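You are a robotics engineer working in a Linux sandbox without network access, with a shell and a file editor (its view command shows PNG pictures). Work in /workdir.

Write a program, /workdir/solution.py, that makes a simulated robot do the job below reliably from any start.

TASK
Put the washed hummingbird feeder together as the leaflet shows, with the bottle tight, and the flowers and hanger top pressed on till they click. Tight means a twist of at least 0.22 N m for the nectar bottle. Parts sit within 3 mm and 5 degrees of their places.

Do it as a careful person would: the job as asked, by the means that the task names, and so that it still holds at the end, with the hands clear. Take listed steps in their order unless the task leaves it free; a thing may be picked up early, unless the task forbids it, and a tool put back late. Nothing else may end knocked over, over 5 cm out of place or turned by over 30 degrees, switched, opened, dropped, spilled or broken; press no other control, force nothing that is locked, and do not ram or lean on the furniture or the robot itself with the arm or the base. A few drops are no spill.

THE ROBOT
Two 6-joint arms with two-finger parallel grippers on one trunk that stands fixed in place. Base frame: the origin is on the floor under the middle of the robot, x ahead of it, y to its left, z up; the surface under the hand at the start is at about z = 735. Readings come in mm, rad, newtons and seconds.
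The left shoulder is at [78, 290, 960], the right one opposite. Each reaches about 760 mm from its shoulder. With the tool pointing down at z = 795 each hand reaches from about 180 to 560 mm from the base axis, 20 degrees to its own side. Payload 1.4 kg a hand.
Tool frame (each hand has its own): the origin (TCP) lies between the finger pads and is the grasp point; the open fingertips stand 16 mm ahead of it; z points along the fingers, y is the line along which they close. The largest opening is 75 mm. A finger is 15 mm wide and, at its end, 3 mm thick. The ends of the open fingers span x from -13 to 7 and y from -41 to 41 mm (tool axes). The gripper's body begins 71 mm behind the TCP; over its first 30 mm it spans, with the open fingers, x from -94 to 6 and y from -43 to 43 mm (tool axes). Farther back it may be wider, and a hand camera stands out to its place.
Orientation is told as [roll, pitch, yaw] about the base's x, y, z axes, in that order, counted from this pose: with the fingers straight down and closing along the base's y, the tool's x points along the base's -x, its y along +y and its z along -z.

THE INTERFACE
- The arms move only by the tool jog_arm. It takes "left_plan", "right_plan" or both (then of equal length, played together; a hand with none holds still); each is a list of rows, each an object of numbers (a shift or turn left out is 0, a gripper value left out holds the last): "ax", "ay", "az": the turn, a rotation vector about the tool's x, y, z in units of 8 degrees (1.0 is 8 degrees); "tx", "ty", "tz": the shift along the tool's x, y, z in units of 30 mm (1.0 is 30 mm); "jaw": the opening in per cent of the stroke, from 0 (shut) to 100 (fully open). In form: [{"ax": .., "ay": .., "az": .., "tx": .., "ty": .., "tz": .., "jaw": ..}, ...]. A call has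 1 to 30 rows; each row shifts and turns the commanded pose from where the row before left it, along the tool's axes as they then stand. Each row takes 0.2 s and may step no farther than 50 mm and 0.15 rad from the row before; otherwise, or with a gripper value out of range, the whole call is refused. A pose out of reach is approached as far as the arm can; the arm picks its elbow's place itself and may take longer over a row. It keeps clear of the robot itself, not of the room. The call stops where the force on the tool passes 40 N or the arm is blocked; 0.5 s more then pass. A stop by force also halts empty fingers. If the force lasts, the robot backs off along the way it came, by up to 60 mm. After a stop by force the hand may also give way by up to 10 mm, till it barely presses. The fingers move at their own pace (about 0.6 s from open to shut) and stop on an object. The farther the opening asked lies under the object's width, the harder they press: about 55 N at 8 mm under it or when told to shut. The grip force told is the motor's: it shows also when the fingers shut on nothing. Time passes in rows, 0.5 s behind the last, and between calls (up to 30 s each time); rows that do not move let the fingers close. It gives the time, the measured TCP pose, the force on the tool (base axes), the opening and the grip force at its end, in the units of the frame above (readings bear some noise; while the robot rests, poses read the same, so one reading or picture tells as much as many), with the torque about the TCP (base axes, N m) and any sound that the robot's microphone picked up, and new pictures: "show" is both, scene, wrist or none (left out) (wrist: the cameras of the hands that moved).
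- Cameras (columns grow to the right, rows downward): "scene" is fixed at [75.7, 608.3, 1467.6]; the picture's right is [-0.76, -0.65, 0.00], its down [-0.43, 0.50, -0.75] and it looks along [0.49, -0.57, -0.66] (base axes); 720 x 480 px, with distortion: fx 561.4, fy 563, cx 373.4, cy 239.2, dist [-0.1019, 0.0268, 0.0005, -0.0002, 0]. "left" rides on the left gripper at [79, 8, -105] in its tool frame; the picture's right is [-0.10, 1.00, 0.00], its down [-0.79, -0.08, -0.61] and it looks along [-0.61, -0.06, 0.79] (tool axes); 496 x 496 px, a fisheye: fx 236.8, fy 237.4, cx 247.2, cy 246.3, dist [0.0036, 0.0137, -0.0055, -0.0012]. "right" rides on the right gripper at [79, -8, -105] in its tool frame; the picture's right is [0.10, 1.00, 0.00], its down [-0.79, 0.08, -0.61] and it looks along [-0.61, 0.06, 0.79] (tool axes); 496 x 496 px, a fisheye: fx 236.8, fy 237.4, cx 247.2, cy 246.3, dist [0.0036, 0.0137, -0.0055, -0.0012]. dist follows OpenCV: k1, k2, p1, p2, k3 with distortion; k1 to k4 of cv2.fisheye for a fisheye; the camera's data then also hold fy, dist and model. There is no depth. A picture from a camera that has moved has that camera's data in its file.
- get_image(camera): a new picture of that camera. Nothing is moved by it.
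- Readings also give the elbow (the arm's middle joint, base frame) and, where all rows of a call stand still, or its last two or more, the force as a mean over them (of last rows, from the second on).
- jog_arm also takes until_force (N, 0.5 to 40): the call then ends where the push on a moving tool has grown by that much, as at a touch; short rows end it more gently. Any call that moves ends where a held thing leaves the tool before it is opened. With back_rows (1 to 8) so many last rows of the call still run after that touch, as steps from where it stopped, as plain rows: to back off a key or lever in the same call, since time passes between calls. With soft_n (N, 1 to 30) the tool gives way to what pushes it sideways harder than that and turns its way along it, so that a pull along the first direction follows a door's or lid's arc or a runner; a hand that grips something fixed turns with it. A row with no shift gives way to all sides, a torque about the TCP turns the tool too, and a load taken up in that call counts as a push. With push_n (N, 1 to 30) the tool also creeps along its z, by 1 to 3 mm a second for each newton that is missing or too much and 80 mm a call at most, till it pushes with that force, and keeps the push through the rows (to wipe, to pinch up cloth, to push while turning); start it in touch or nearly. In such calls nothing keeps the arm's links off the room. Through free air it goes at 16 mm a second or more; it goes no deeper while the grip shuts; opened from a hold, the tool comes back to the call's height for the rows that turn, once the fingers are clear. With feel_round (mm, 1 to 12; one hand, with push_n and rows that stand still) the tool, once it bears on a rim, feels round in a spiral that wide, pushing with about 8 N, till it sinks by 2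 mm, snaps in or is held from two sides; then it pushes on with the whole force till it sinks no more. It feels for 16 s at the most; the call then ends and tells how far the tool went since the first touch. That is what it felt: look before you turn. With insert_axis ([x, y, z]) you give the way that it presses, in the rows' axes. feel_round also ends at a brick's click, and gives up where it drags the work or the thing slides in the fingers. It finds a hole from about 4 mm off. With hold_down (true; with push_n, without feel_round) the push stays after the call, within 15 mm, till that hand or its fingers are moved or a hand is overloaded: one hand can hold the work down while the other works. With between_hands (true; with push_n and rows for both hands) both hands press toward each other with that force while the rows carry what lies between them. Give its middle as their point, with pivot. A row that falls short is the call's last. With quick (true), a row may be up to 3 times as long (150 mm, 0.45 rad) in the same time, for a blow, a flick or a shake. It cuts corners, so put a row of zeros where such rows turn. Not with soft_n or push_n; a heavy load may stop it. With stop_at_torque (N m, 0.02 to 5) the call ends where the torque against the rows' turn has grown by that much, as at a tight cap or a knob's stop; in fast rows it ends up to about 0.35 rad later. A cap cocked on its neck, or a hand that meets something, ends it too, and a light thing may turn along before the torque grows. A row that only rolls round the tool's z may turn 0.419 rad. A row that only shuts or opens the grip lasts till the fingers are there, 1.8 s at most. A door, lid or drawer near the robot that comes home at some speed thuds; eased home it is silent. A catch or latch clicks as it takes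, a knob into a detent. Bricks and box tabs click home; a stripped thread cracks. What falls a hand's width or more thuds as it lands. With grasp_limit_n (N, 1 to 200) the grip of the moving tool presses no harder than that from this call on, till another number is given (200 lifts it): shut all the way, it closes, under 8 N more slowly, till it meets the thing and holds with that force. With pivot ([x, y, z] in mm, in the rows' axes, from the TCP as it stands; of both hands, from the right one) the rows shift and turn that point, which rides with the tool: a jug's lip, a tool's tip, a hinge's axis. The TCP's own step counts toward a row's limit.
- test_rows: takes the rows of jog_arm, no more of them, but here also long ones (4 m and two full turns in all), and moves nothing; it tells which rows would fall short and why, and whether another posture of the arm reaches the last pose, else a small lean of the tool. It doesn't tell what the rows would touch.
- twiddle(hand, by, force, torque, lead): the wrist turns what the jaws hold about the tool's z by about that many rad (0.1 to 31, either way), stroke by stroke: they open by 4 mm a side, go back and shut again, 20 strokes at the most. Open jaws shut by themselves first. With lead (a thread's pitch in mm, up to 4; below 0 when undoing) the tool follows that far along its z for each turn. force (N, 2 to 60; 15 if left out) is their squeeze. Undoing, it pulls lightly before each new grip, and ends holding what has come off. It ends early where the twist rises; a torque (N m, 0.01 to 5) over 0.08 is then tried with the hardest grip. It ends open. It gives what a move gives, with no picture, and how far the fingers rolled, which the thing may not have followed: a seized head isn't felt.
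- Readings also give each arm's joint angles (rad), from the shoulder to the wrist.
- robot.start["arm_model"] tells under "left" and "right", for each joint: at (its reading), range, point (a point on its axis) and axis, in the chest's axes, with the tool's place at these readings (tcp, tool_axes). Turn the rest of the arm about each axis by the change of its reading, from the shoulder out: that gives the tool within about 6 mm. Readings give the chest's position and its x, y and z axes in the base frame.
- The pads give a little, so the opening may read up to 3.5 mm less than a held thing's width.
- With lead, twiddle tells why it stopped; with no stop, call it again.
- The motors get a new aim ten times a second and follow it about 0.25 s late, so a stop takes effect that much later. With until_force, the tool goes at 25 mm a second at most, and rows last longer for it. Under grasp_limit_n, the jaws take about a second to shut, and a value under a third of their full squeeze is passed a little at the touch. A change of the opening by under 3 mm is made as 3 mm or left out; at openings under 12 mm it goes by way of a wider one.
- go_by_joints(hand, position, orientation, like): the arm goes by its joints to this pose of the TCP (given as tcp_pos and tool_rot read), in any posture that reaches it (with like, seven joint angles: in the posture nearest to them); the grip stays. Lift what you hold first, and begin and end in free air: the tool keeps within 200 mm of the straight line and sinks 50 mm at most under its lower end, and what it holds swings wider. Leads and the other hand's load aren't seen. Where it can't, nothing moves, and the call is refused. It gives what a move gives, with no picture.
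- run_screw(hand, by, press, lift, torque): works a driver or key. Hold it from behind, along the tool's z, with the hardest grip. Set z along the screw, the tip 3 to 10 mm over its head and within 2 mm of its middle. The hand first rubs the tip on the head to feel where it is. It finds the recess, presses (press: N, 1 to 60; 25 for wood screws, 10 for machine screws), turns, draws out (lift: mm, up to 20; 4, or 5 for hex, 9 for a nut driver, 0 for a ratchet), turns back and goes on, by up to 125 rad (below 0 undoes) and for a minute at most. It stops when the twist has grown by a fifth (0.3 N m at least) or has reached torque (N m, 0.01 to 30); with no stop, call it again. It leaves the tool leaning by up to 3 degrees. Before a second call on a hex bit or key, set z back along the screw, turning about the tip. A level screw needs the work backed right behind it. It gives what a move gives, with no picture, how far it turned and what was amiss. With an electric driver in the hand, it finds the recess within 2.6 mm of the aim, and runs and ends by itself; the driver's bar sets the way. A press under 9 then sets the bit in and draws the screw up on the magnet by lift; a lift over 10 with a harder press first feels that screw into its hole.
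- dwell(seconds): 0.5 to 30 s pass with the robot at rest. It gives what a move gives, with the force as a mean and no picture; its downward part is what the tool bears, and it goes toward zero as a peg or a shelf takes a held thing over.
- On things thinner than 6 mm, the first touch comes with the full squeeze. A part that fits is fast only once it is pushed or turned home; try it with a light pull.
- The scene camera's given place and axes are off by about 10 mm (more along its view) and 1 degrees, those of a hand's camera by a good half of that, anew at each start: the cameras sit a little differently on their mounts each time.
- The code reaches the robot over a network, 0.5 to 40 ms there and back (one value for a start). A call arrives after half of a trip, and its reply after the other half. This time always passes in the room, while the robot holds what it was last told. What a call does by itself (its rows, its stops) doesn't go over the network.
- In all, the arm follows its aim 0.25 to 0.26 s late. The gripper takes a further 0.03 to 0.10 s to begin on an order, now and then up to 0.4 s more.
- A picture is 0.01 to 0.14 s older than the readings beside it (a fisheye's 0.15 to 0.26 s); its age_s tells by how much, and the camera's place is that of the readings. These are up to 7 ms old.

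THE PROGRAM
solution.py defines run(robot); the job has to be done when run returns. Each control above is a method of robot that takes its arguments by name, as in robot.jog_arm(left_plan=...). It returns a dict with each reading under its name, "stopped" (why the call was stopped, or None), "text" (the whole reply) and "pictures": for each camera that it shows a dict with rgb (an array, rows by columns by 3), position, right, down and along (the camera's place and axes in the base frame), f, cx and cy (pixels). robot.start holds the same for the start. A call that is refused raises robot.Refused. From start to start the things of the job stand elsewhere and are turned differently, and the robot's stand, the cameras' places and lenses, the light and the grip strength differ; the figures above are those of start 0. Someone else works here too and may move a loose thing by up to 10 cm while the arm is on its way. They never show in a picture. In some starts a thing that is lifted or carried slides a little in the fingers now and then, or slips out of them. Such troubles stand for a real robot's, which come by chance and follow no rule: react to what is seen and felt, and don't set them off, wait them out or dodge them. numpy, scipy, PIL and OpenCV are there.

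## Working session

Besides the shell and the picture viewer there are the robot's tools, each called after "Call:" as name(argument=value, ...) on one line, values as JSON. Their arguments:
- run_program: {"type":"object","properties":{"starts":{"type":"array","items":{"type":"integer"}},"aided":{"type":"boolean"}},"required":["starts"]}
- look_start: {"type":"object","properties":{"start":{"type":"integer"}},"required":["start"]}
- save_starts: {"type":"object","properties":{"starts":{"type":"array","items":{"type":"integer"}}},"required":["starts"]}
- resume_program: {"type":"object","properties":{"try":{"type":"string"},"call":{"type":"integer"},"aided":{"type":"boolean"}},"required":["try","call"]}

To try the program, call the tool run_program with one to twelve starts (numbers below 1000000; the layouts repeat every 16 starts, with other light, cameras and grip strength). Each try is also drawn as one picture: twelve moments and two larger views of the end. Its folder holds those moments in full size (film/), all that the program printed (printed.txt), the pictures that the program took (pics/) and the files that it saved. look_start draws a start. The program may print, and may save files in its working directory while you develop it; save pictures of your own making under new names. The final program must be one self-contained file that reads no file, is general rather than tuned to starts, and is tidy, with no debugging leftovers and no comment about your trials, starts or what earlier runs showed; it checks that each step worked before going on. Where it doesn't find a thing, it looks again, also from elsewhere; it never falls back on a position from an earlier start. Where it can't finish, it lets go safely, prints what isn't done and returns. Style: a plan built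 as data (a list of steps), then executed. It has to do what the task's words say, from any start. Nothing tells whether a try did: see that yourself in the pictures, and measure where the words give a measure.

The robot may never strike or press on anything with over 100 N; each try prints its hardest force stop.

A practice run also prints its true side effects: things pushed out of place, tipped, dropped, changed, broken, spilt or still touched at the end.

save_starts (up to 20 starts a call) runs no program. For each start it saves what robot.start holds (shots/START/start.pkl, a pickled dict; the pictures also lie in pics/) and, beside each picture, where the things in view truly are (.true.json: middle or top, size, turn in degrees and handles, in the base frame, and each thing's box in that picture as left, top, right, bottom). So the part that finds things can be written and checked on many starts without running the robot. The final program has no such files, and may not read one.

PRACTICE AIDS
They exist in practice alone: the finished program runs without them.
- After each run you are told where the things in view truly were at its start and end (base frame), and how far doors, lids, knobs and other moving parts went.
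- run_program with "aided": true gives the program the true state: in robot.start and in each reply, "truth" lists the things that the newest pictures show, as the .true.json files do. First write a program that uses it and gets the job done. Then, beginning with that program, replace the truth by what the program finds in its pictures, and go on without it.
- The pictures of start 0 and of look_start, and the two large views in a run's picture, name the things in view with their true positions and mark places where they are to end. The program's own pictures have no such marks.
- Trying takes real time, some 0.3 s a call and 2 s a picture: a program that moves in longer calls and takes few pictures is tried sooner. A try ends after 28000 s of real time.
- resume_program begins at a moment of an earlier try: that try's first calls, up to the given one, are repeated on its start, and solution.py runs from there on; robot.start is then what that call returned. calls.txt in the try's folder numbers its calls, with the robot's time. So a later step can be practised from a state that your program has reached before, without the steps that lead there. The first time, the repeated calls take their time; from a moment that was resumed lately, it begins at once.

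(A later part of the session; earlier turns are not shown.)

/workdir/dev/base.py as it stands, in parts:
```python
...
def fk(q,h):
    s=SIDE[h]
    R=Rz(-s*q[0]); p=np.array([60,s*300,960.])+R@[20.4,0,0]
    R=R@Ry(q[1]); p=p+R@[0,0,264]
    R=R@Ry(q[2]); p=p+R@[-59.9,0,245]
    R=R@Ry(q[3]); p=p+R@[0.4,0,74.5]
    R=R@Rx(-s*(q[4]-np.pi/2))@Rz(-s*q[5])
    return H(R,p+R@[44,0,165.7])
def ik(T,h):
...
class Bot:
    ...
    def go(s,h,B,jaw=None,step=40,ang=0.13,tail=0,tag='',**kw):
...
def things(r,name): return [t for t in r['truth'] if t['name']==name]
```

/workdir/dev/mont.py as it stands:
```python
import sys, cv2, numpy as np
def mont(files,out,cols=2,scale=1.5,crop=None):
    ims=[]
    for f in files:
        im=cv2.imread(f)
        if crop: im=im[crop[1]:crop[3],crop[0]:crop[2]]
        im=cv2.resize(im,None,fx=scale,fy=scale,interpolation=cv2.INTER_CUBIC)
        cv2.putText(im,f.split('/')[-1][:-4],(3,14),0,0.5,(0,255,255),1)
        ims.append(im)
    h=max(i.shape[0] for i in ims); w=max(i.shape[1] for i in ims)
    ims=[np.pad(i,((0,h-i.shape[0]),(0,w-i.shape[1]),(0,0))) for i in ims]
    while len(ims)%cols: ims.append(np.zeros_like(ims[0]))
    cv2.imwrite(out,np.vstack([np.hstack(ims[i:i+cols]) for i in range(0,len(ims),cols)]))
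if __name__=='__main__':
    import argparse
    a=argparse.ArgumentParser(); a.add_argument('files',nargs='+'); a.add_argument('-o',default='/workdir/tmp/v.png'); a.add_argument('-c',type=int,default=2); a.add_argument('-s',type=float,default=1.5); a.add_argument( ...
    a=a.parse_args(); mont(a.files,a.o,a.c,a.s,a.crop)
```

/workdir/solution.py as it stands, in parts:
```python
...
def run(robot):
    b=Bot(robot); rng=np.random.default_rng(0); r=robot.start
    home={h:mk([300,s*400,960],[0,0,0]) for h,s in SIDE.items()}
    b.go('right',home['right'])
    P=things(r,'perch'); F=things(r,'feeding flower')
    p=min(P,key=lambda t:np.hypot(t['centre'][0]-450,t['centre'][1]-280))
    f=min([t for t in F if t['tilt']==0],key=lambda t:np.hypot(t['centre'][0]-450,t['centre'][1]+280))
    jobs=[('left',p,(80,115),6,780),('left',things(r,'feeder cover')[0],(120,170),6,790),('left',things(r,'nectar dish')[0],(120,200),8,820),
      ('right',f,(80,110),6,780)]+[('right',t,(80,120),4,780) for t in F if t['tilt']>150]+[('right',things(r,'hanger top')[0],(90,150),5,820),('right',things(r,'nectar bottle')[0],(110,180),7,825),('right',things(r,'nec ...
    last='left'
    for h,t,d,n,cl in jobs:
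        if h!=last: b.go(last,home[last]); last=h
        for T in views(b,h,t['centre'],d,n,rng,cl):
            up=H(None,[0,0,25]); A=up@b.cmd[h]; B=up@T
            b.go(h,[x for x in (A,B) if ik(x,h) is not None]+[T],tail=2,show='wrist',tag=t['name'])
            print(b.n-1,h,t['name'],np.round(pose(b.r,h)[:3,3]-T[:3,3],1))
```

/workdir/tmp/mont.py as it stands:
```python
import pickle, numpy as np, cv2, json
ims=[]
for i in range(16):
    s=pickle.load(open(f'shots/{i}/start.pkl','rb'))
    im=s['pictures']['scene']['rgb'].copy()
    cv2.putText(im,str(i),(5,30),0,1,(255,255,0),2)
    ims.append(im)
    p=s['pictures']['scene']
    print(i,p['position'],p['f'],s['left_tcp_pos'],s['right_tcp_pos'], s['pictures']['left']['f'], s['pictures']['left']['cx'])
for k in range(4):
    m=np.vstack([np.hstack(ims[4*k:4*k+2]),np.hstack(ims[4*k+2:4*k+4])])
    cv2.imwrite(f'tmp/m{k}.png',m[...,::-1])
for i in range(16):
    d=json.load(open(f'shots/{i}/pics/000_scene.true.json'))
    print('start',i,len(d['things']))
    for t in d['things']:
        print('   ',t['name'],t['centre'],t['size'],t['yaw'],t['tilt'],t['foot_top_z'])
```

View /workdir/tmp/v.png

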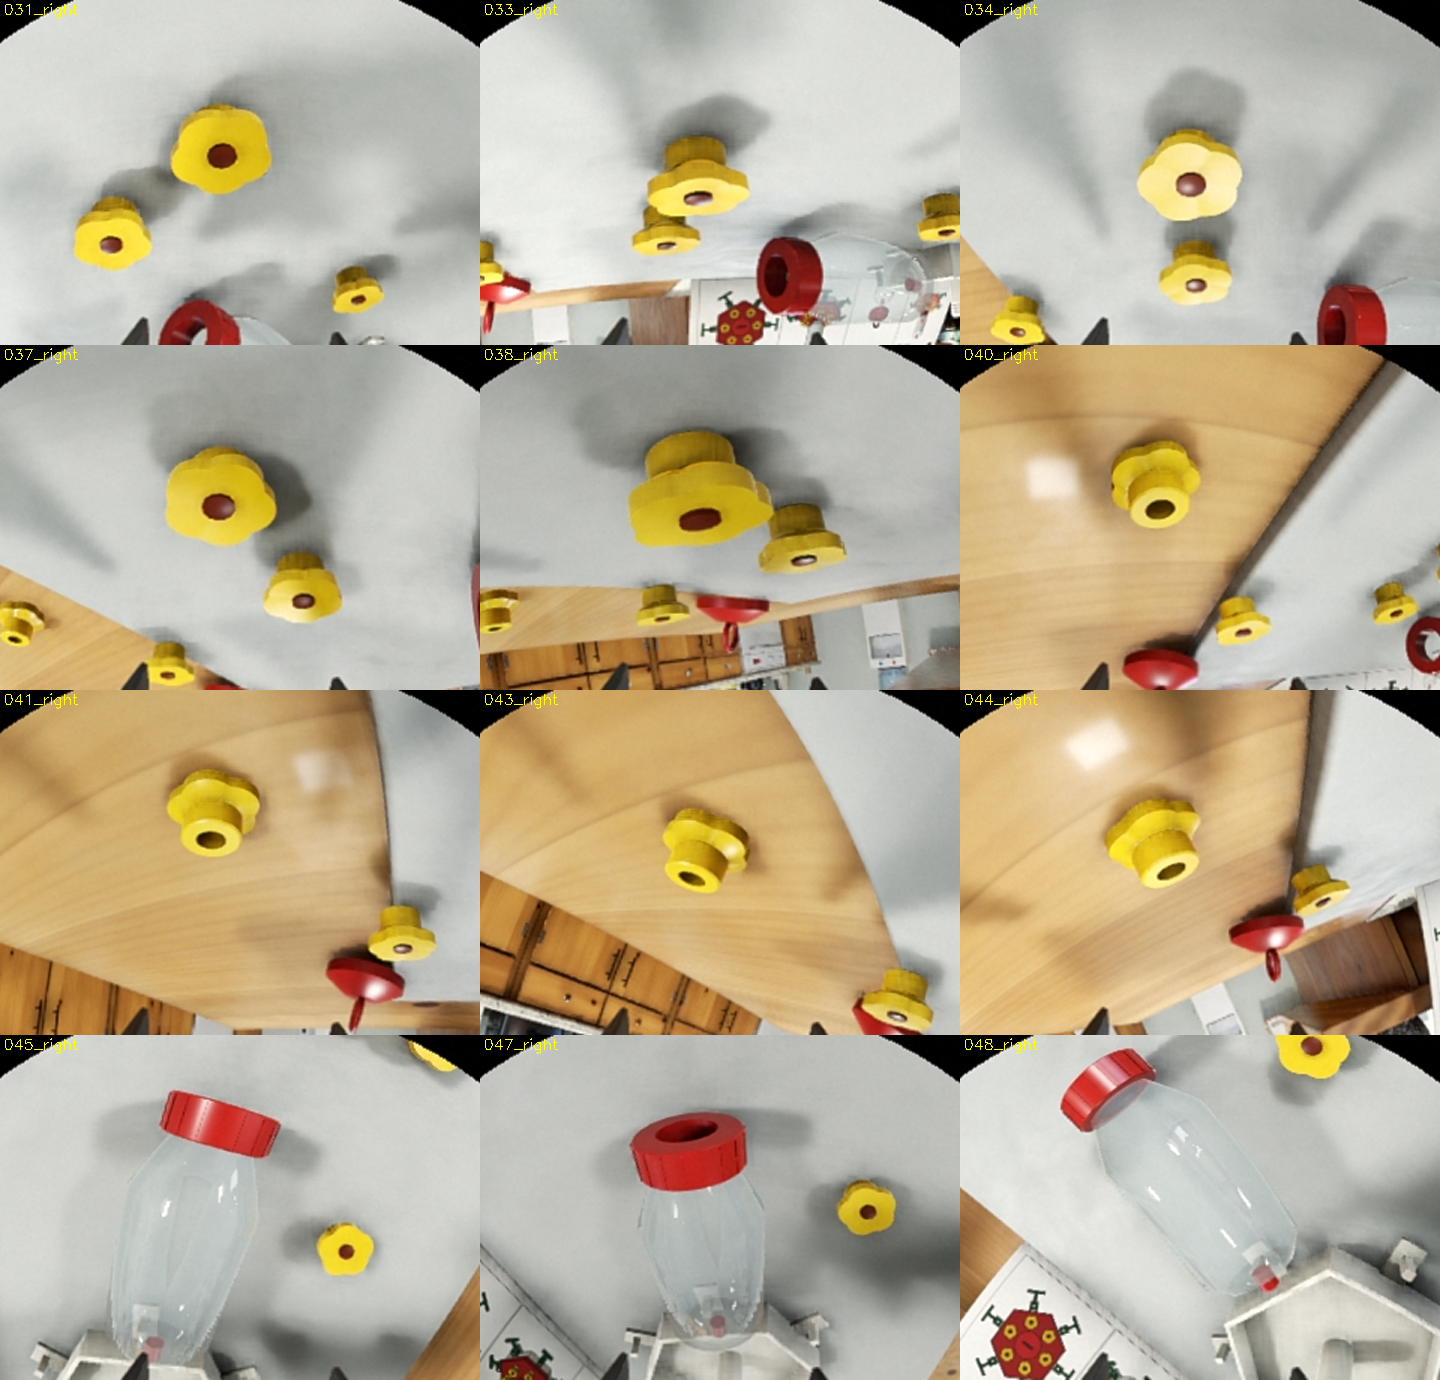

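View /workdir/tmp/v2.png

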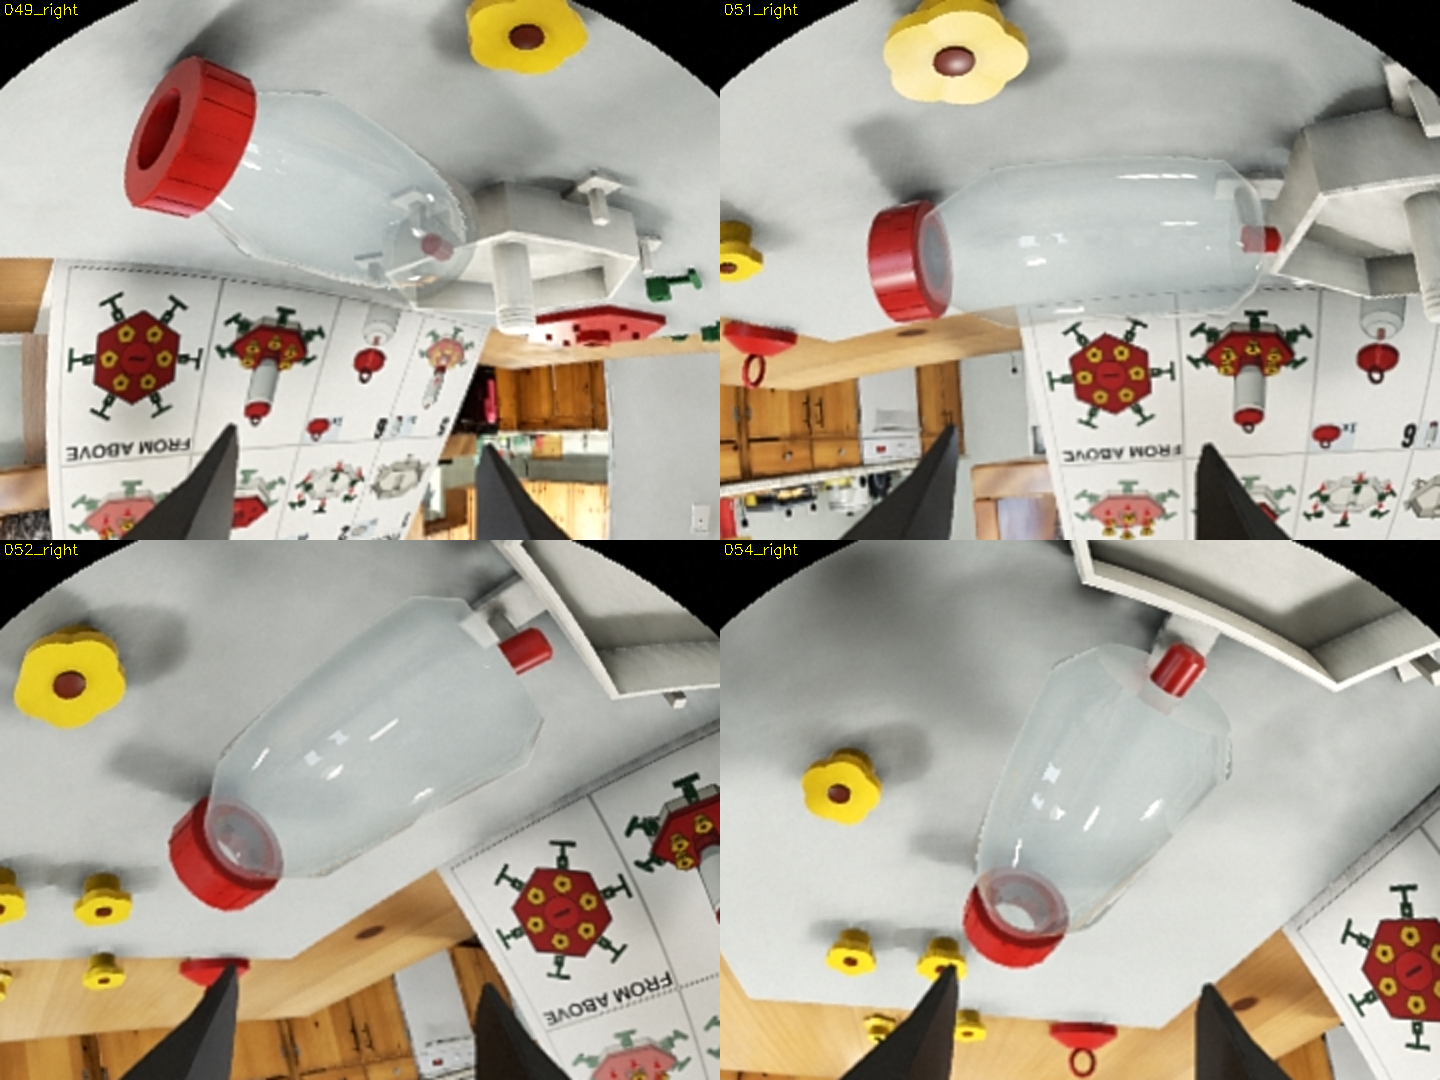

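```bash
cd /workdir; cat >> dev/base.py <<'E'
def jline(A,B,h,step=40,ang=0.13):
    qa,qb=ik(A,h),ik(B,h)
    assert qa is not None and qb is not None
    for n in range(1,200):
        P=[fk(qa+(qb-qa)*i/n,h) for i in range(n+1)]
        if all(np.linalg.norm(a[:3,3]-b[:3,3])<step*.98 and np.linalg.norm(Rot.from_matrix(a[:3,:3].T@b[:3,:3]).as_rotvec())<ang*.98 for a,b in zip(P,P[1:])): return P[1:]
def goj(s,h,B,**kw):
    P=[]; A=s.cmd[h]
    for b in (B if isinstance(B,list) else [B]): P+=jline(A,b,h); A=b
    return s.go(h,P,**kw)
Bot.goj=goj
E
python3 - <<'E'
s=open('/workdir/solution.py').read()
a=s.index("    jobs=[("); b=s.index("    last='left'")
s=s[:a]+"""    jobs=[('left',things(r,'nectar dish')[0],(110,200),8,825),('right',things(r,'hanger top')[0],(90,150),6,825),('right',things(r,'nectar dish')[0],(110,200),4,825)]
"""+s[b:]
s=s.replace("b.go(h,[x","b.goj(h,[x").replace("b.go(last,home[last])","b.goj(last,home[last])")
open('/workdir/solution.py','w').write(s)
E
```

```text
(no output)
```

Call:
run_program(starts=[7], aided=true)

```text
start 7: the program ran to its end; ended at 56 s after 20 calls; force stops 0; side effects: none; picture: runs/005_start7/film.png
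truly, at the start (base frame, mm): nectar dish middle [600.0, -10.0, 773.0], turned -90.0 degrees; feeder cover middle [681.0, 318.0, 757.0], turned 12.0 degrees; perch middle [448.0, 255.0, 754.0], turned 88.0 degrees; perch middle [357.0, 326.0, 742.0], turned 165.0 degrees; perch middle [518.0, 155.0, 754.0], turned 180.0 degrees; perch middle [449.0, 315.0, 754.0], turned -93.0 degrees; perch middle [547.0, 368.0, 749.0], turned 135.0 degrees; perch middle [388.0, 130.0, 749.0], turned -178.0 degrees; feeding flower middle [461.0, -107.0, 755.0], turned 5.0 degrees; feeding flower middle [388.0, -349.0, 743.0], turned -102.0 degrees; feeding flower middle [350.0, -264.0, 743.0], turned -101.0 degrees; feeding flower middle [779.0, -284.0, 743.0], turned -138.0 degrees; feeding flower middle [544.0, -380.0, 746.0], turned 94.0 degrees; feeding flower middle [696.0, -396.0, 743.0], turned 127.0 degrees; nectar bottle middle [596.0, -190.0, 774.0], turned 90.0 degrees; hanger top middle [612.0, -308.0, 769.0], turned -162.0 degrees
truly, at the end (base frame, mm): nectar dish middle [600.0, -10.0, 773.0], turned -90.0 degrees; feeder cover middle [681.0, 318.0, 757.0], turned 12.0 degrees; perch middle [448.0, 255.0, 754.0], turned 88.0 degrees; perch middle [357.0, 326.0, 742.0], turned 165.0 degrees; perch middle [518.0, 155.0, 754.0], turned 180.0 degrees; perch middle [449.0, 315.0, 754.0], turned -93.0 degrees; perch middle [547.0, 368.0, 749.0], turned 135.0 degrees; perch middle [388.0, 130.0, 749.0], turned -178.0 degrees; feeding flower middle [461.0, -107.0, 755.0], turned 5.0 degrees; feeding flower middle [388.0, -349.0, 743.0], turned -102.0 degrees; feeding flower middle [350.0, -264.0, 743.0], turned -101.0 degrees; feeding flower middle [779.0, -284.0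, 743.0], turned -138.0 degrees; feeding flower middle [544.0, -380.0, 746.0], turned 94.0 degrees; feeding flower middle [696.0, -396.0, 743.0], turned 127.0 degrees; nectar bottle middle [596.0, -190.0, 774.0], turned 90.0 degrees; hanger top middle [612.0, -308.0, 769.0], turned -162.0 degrees
1 left nectar dish [-0.4 -1.1 -0.9]
2 left nectar dish [ 1.2 -1.4  2.1]
3 left nectar dish [ 0.4 -1.8  5.4]
4 left nectar dish [ 0.4 -0.3  4.2]
5 left nectar dish [-1.4 -2.9  4.3]
6 left nectar dish [ 2.4 -1.8  4.9]
7 left nectar dish [-1.1 -2.1  2.9]
8 left nectar dish [-1.3  0.3 -4.5]
9 right hanger top [ 1.2 -0.6  3.2]
10 right hanger top [ 1.9 -0.2  5.4]
11 right hanger top [1.2 0.3 4.5]
12 right hanger top [-0.9 -1.5  3.5]
13 right hanger top [ 1.  -0.2  3.1]
14 right hanger top [1.5 2.3 3.7]
15 right nectar dish [ 0.2 -2.1 -3.8]
16 right nectar dish [ 1.3 -0.9  5.9]
17 right nectar dish [0.4 0.2 3.6]
18 right nectar dish [0.2 0.6 2.2]
```

```bash
cd /workdir; python3 dev/mont.py $(ls runs/005_start7/pics/*_left.png | sed -n '2,9p') $(ls runs/005_start7/pics/*_right.png | sed -n '8,11p') -c 3 -s 1.3 --crop 60 0 440 280;  python3 dev/mont.py $(ls runs/005_start7/pics/*_right.png | sed -n '2,7p') -c 3 -s 2 --crop 130 30 380 230 -o tmp/v2.png
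```

```text
(no output)
```

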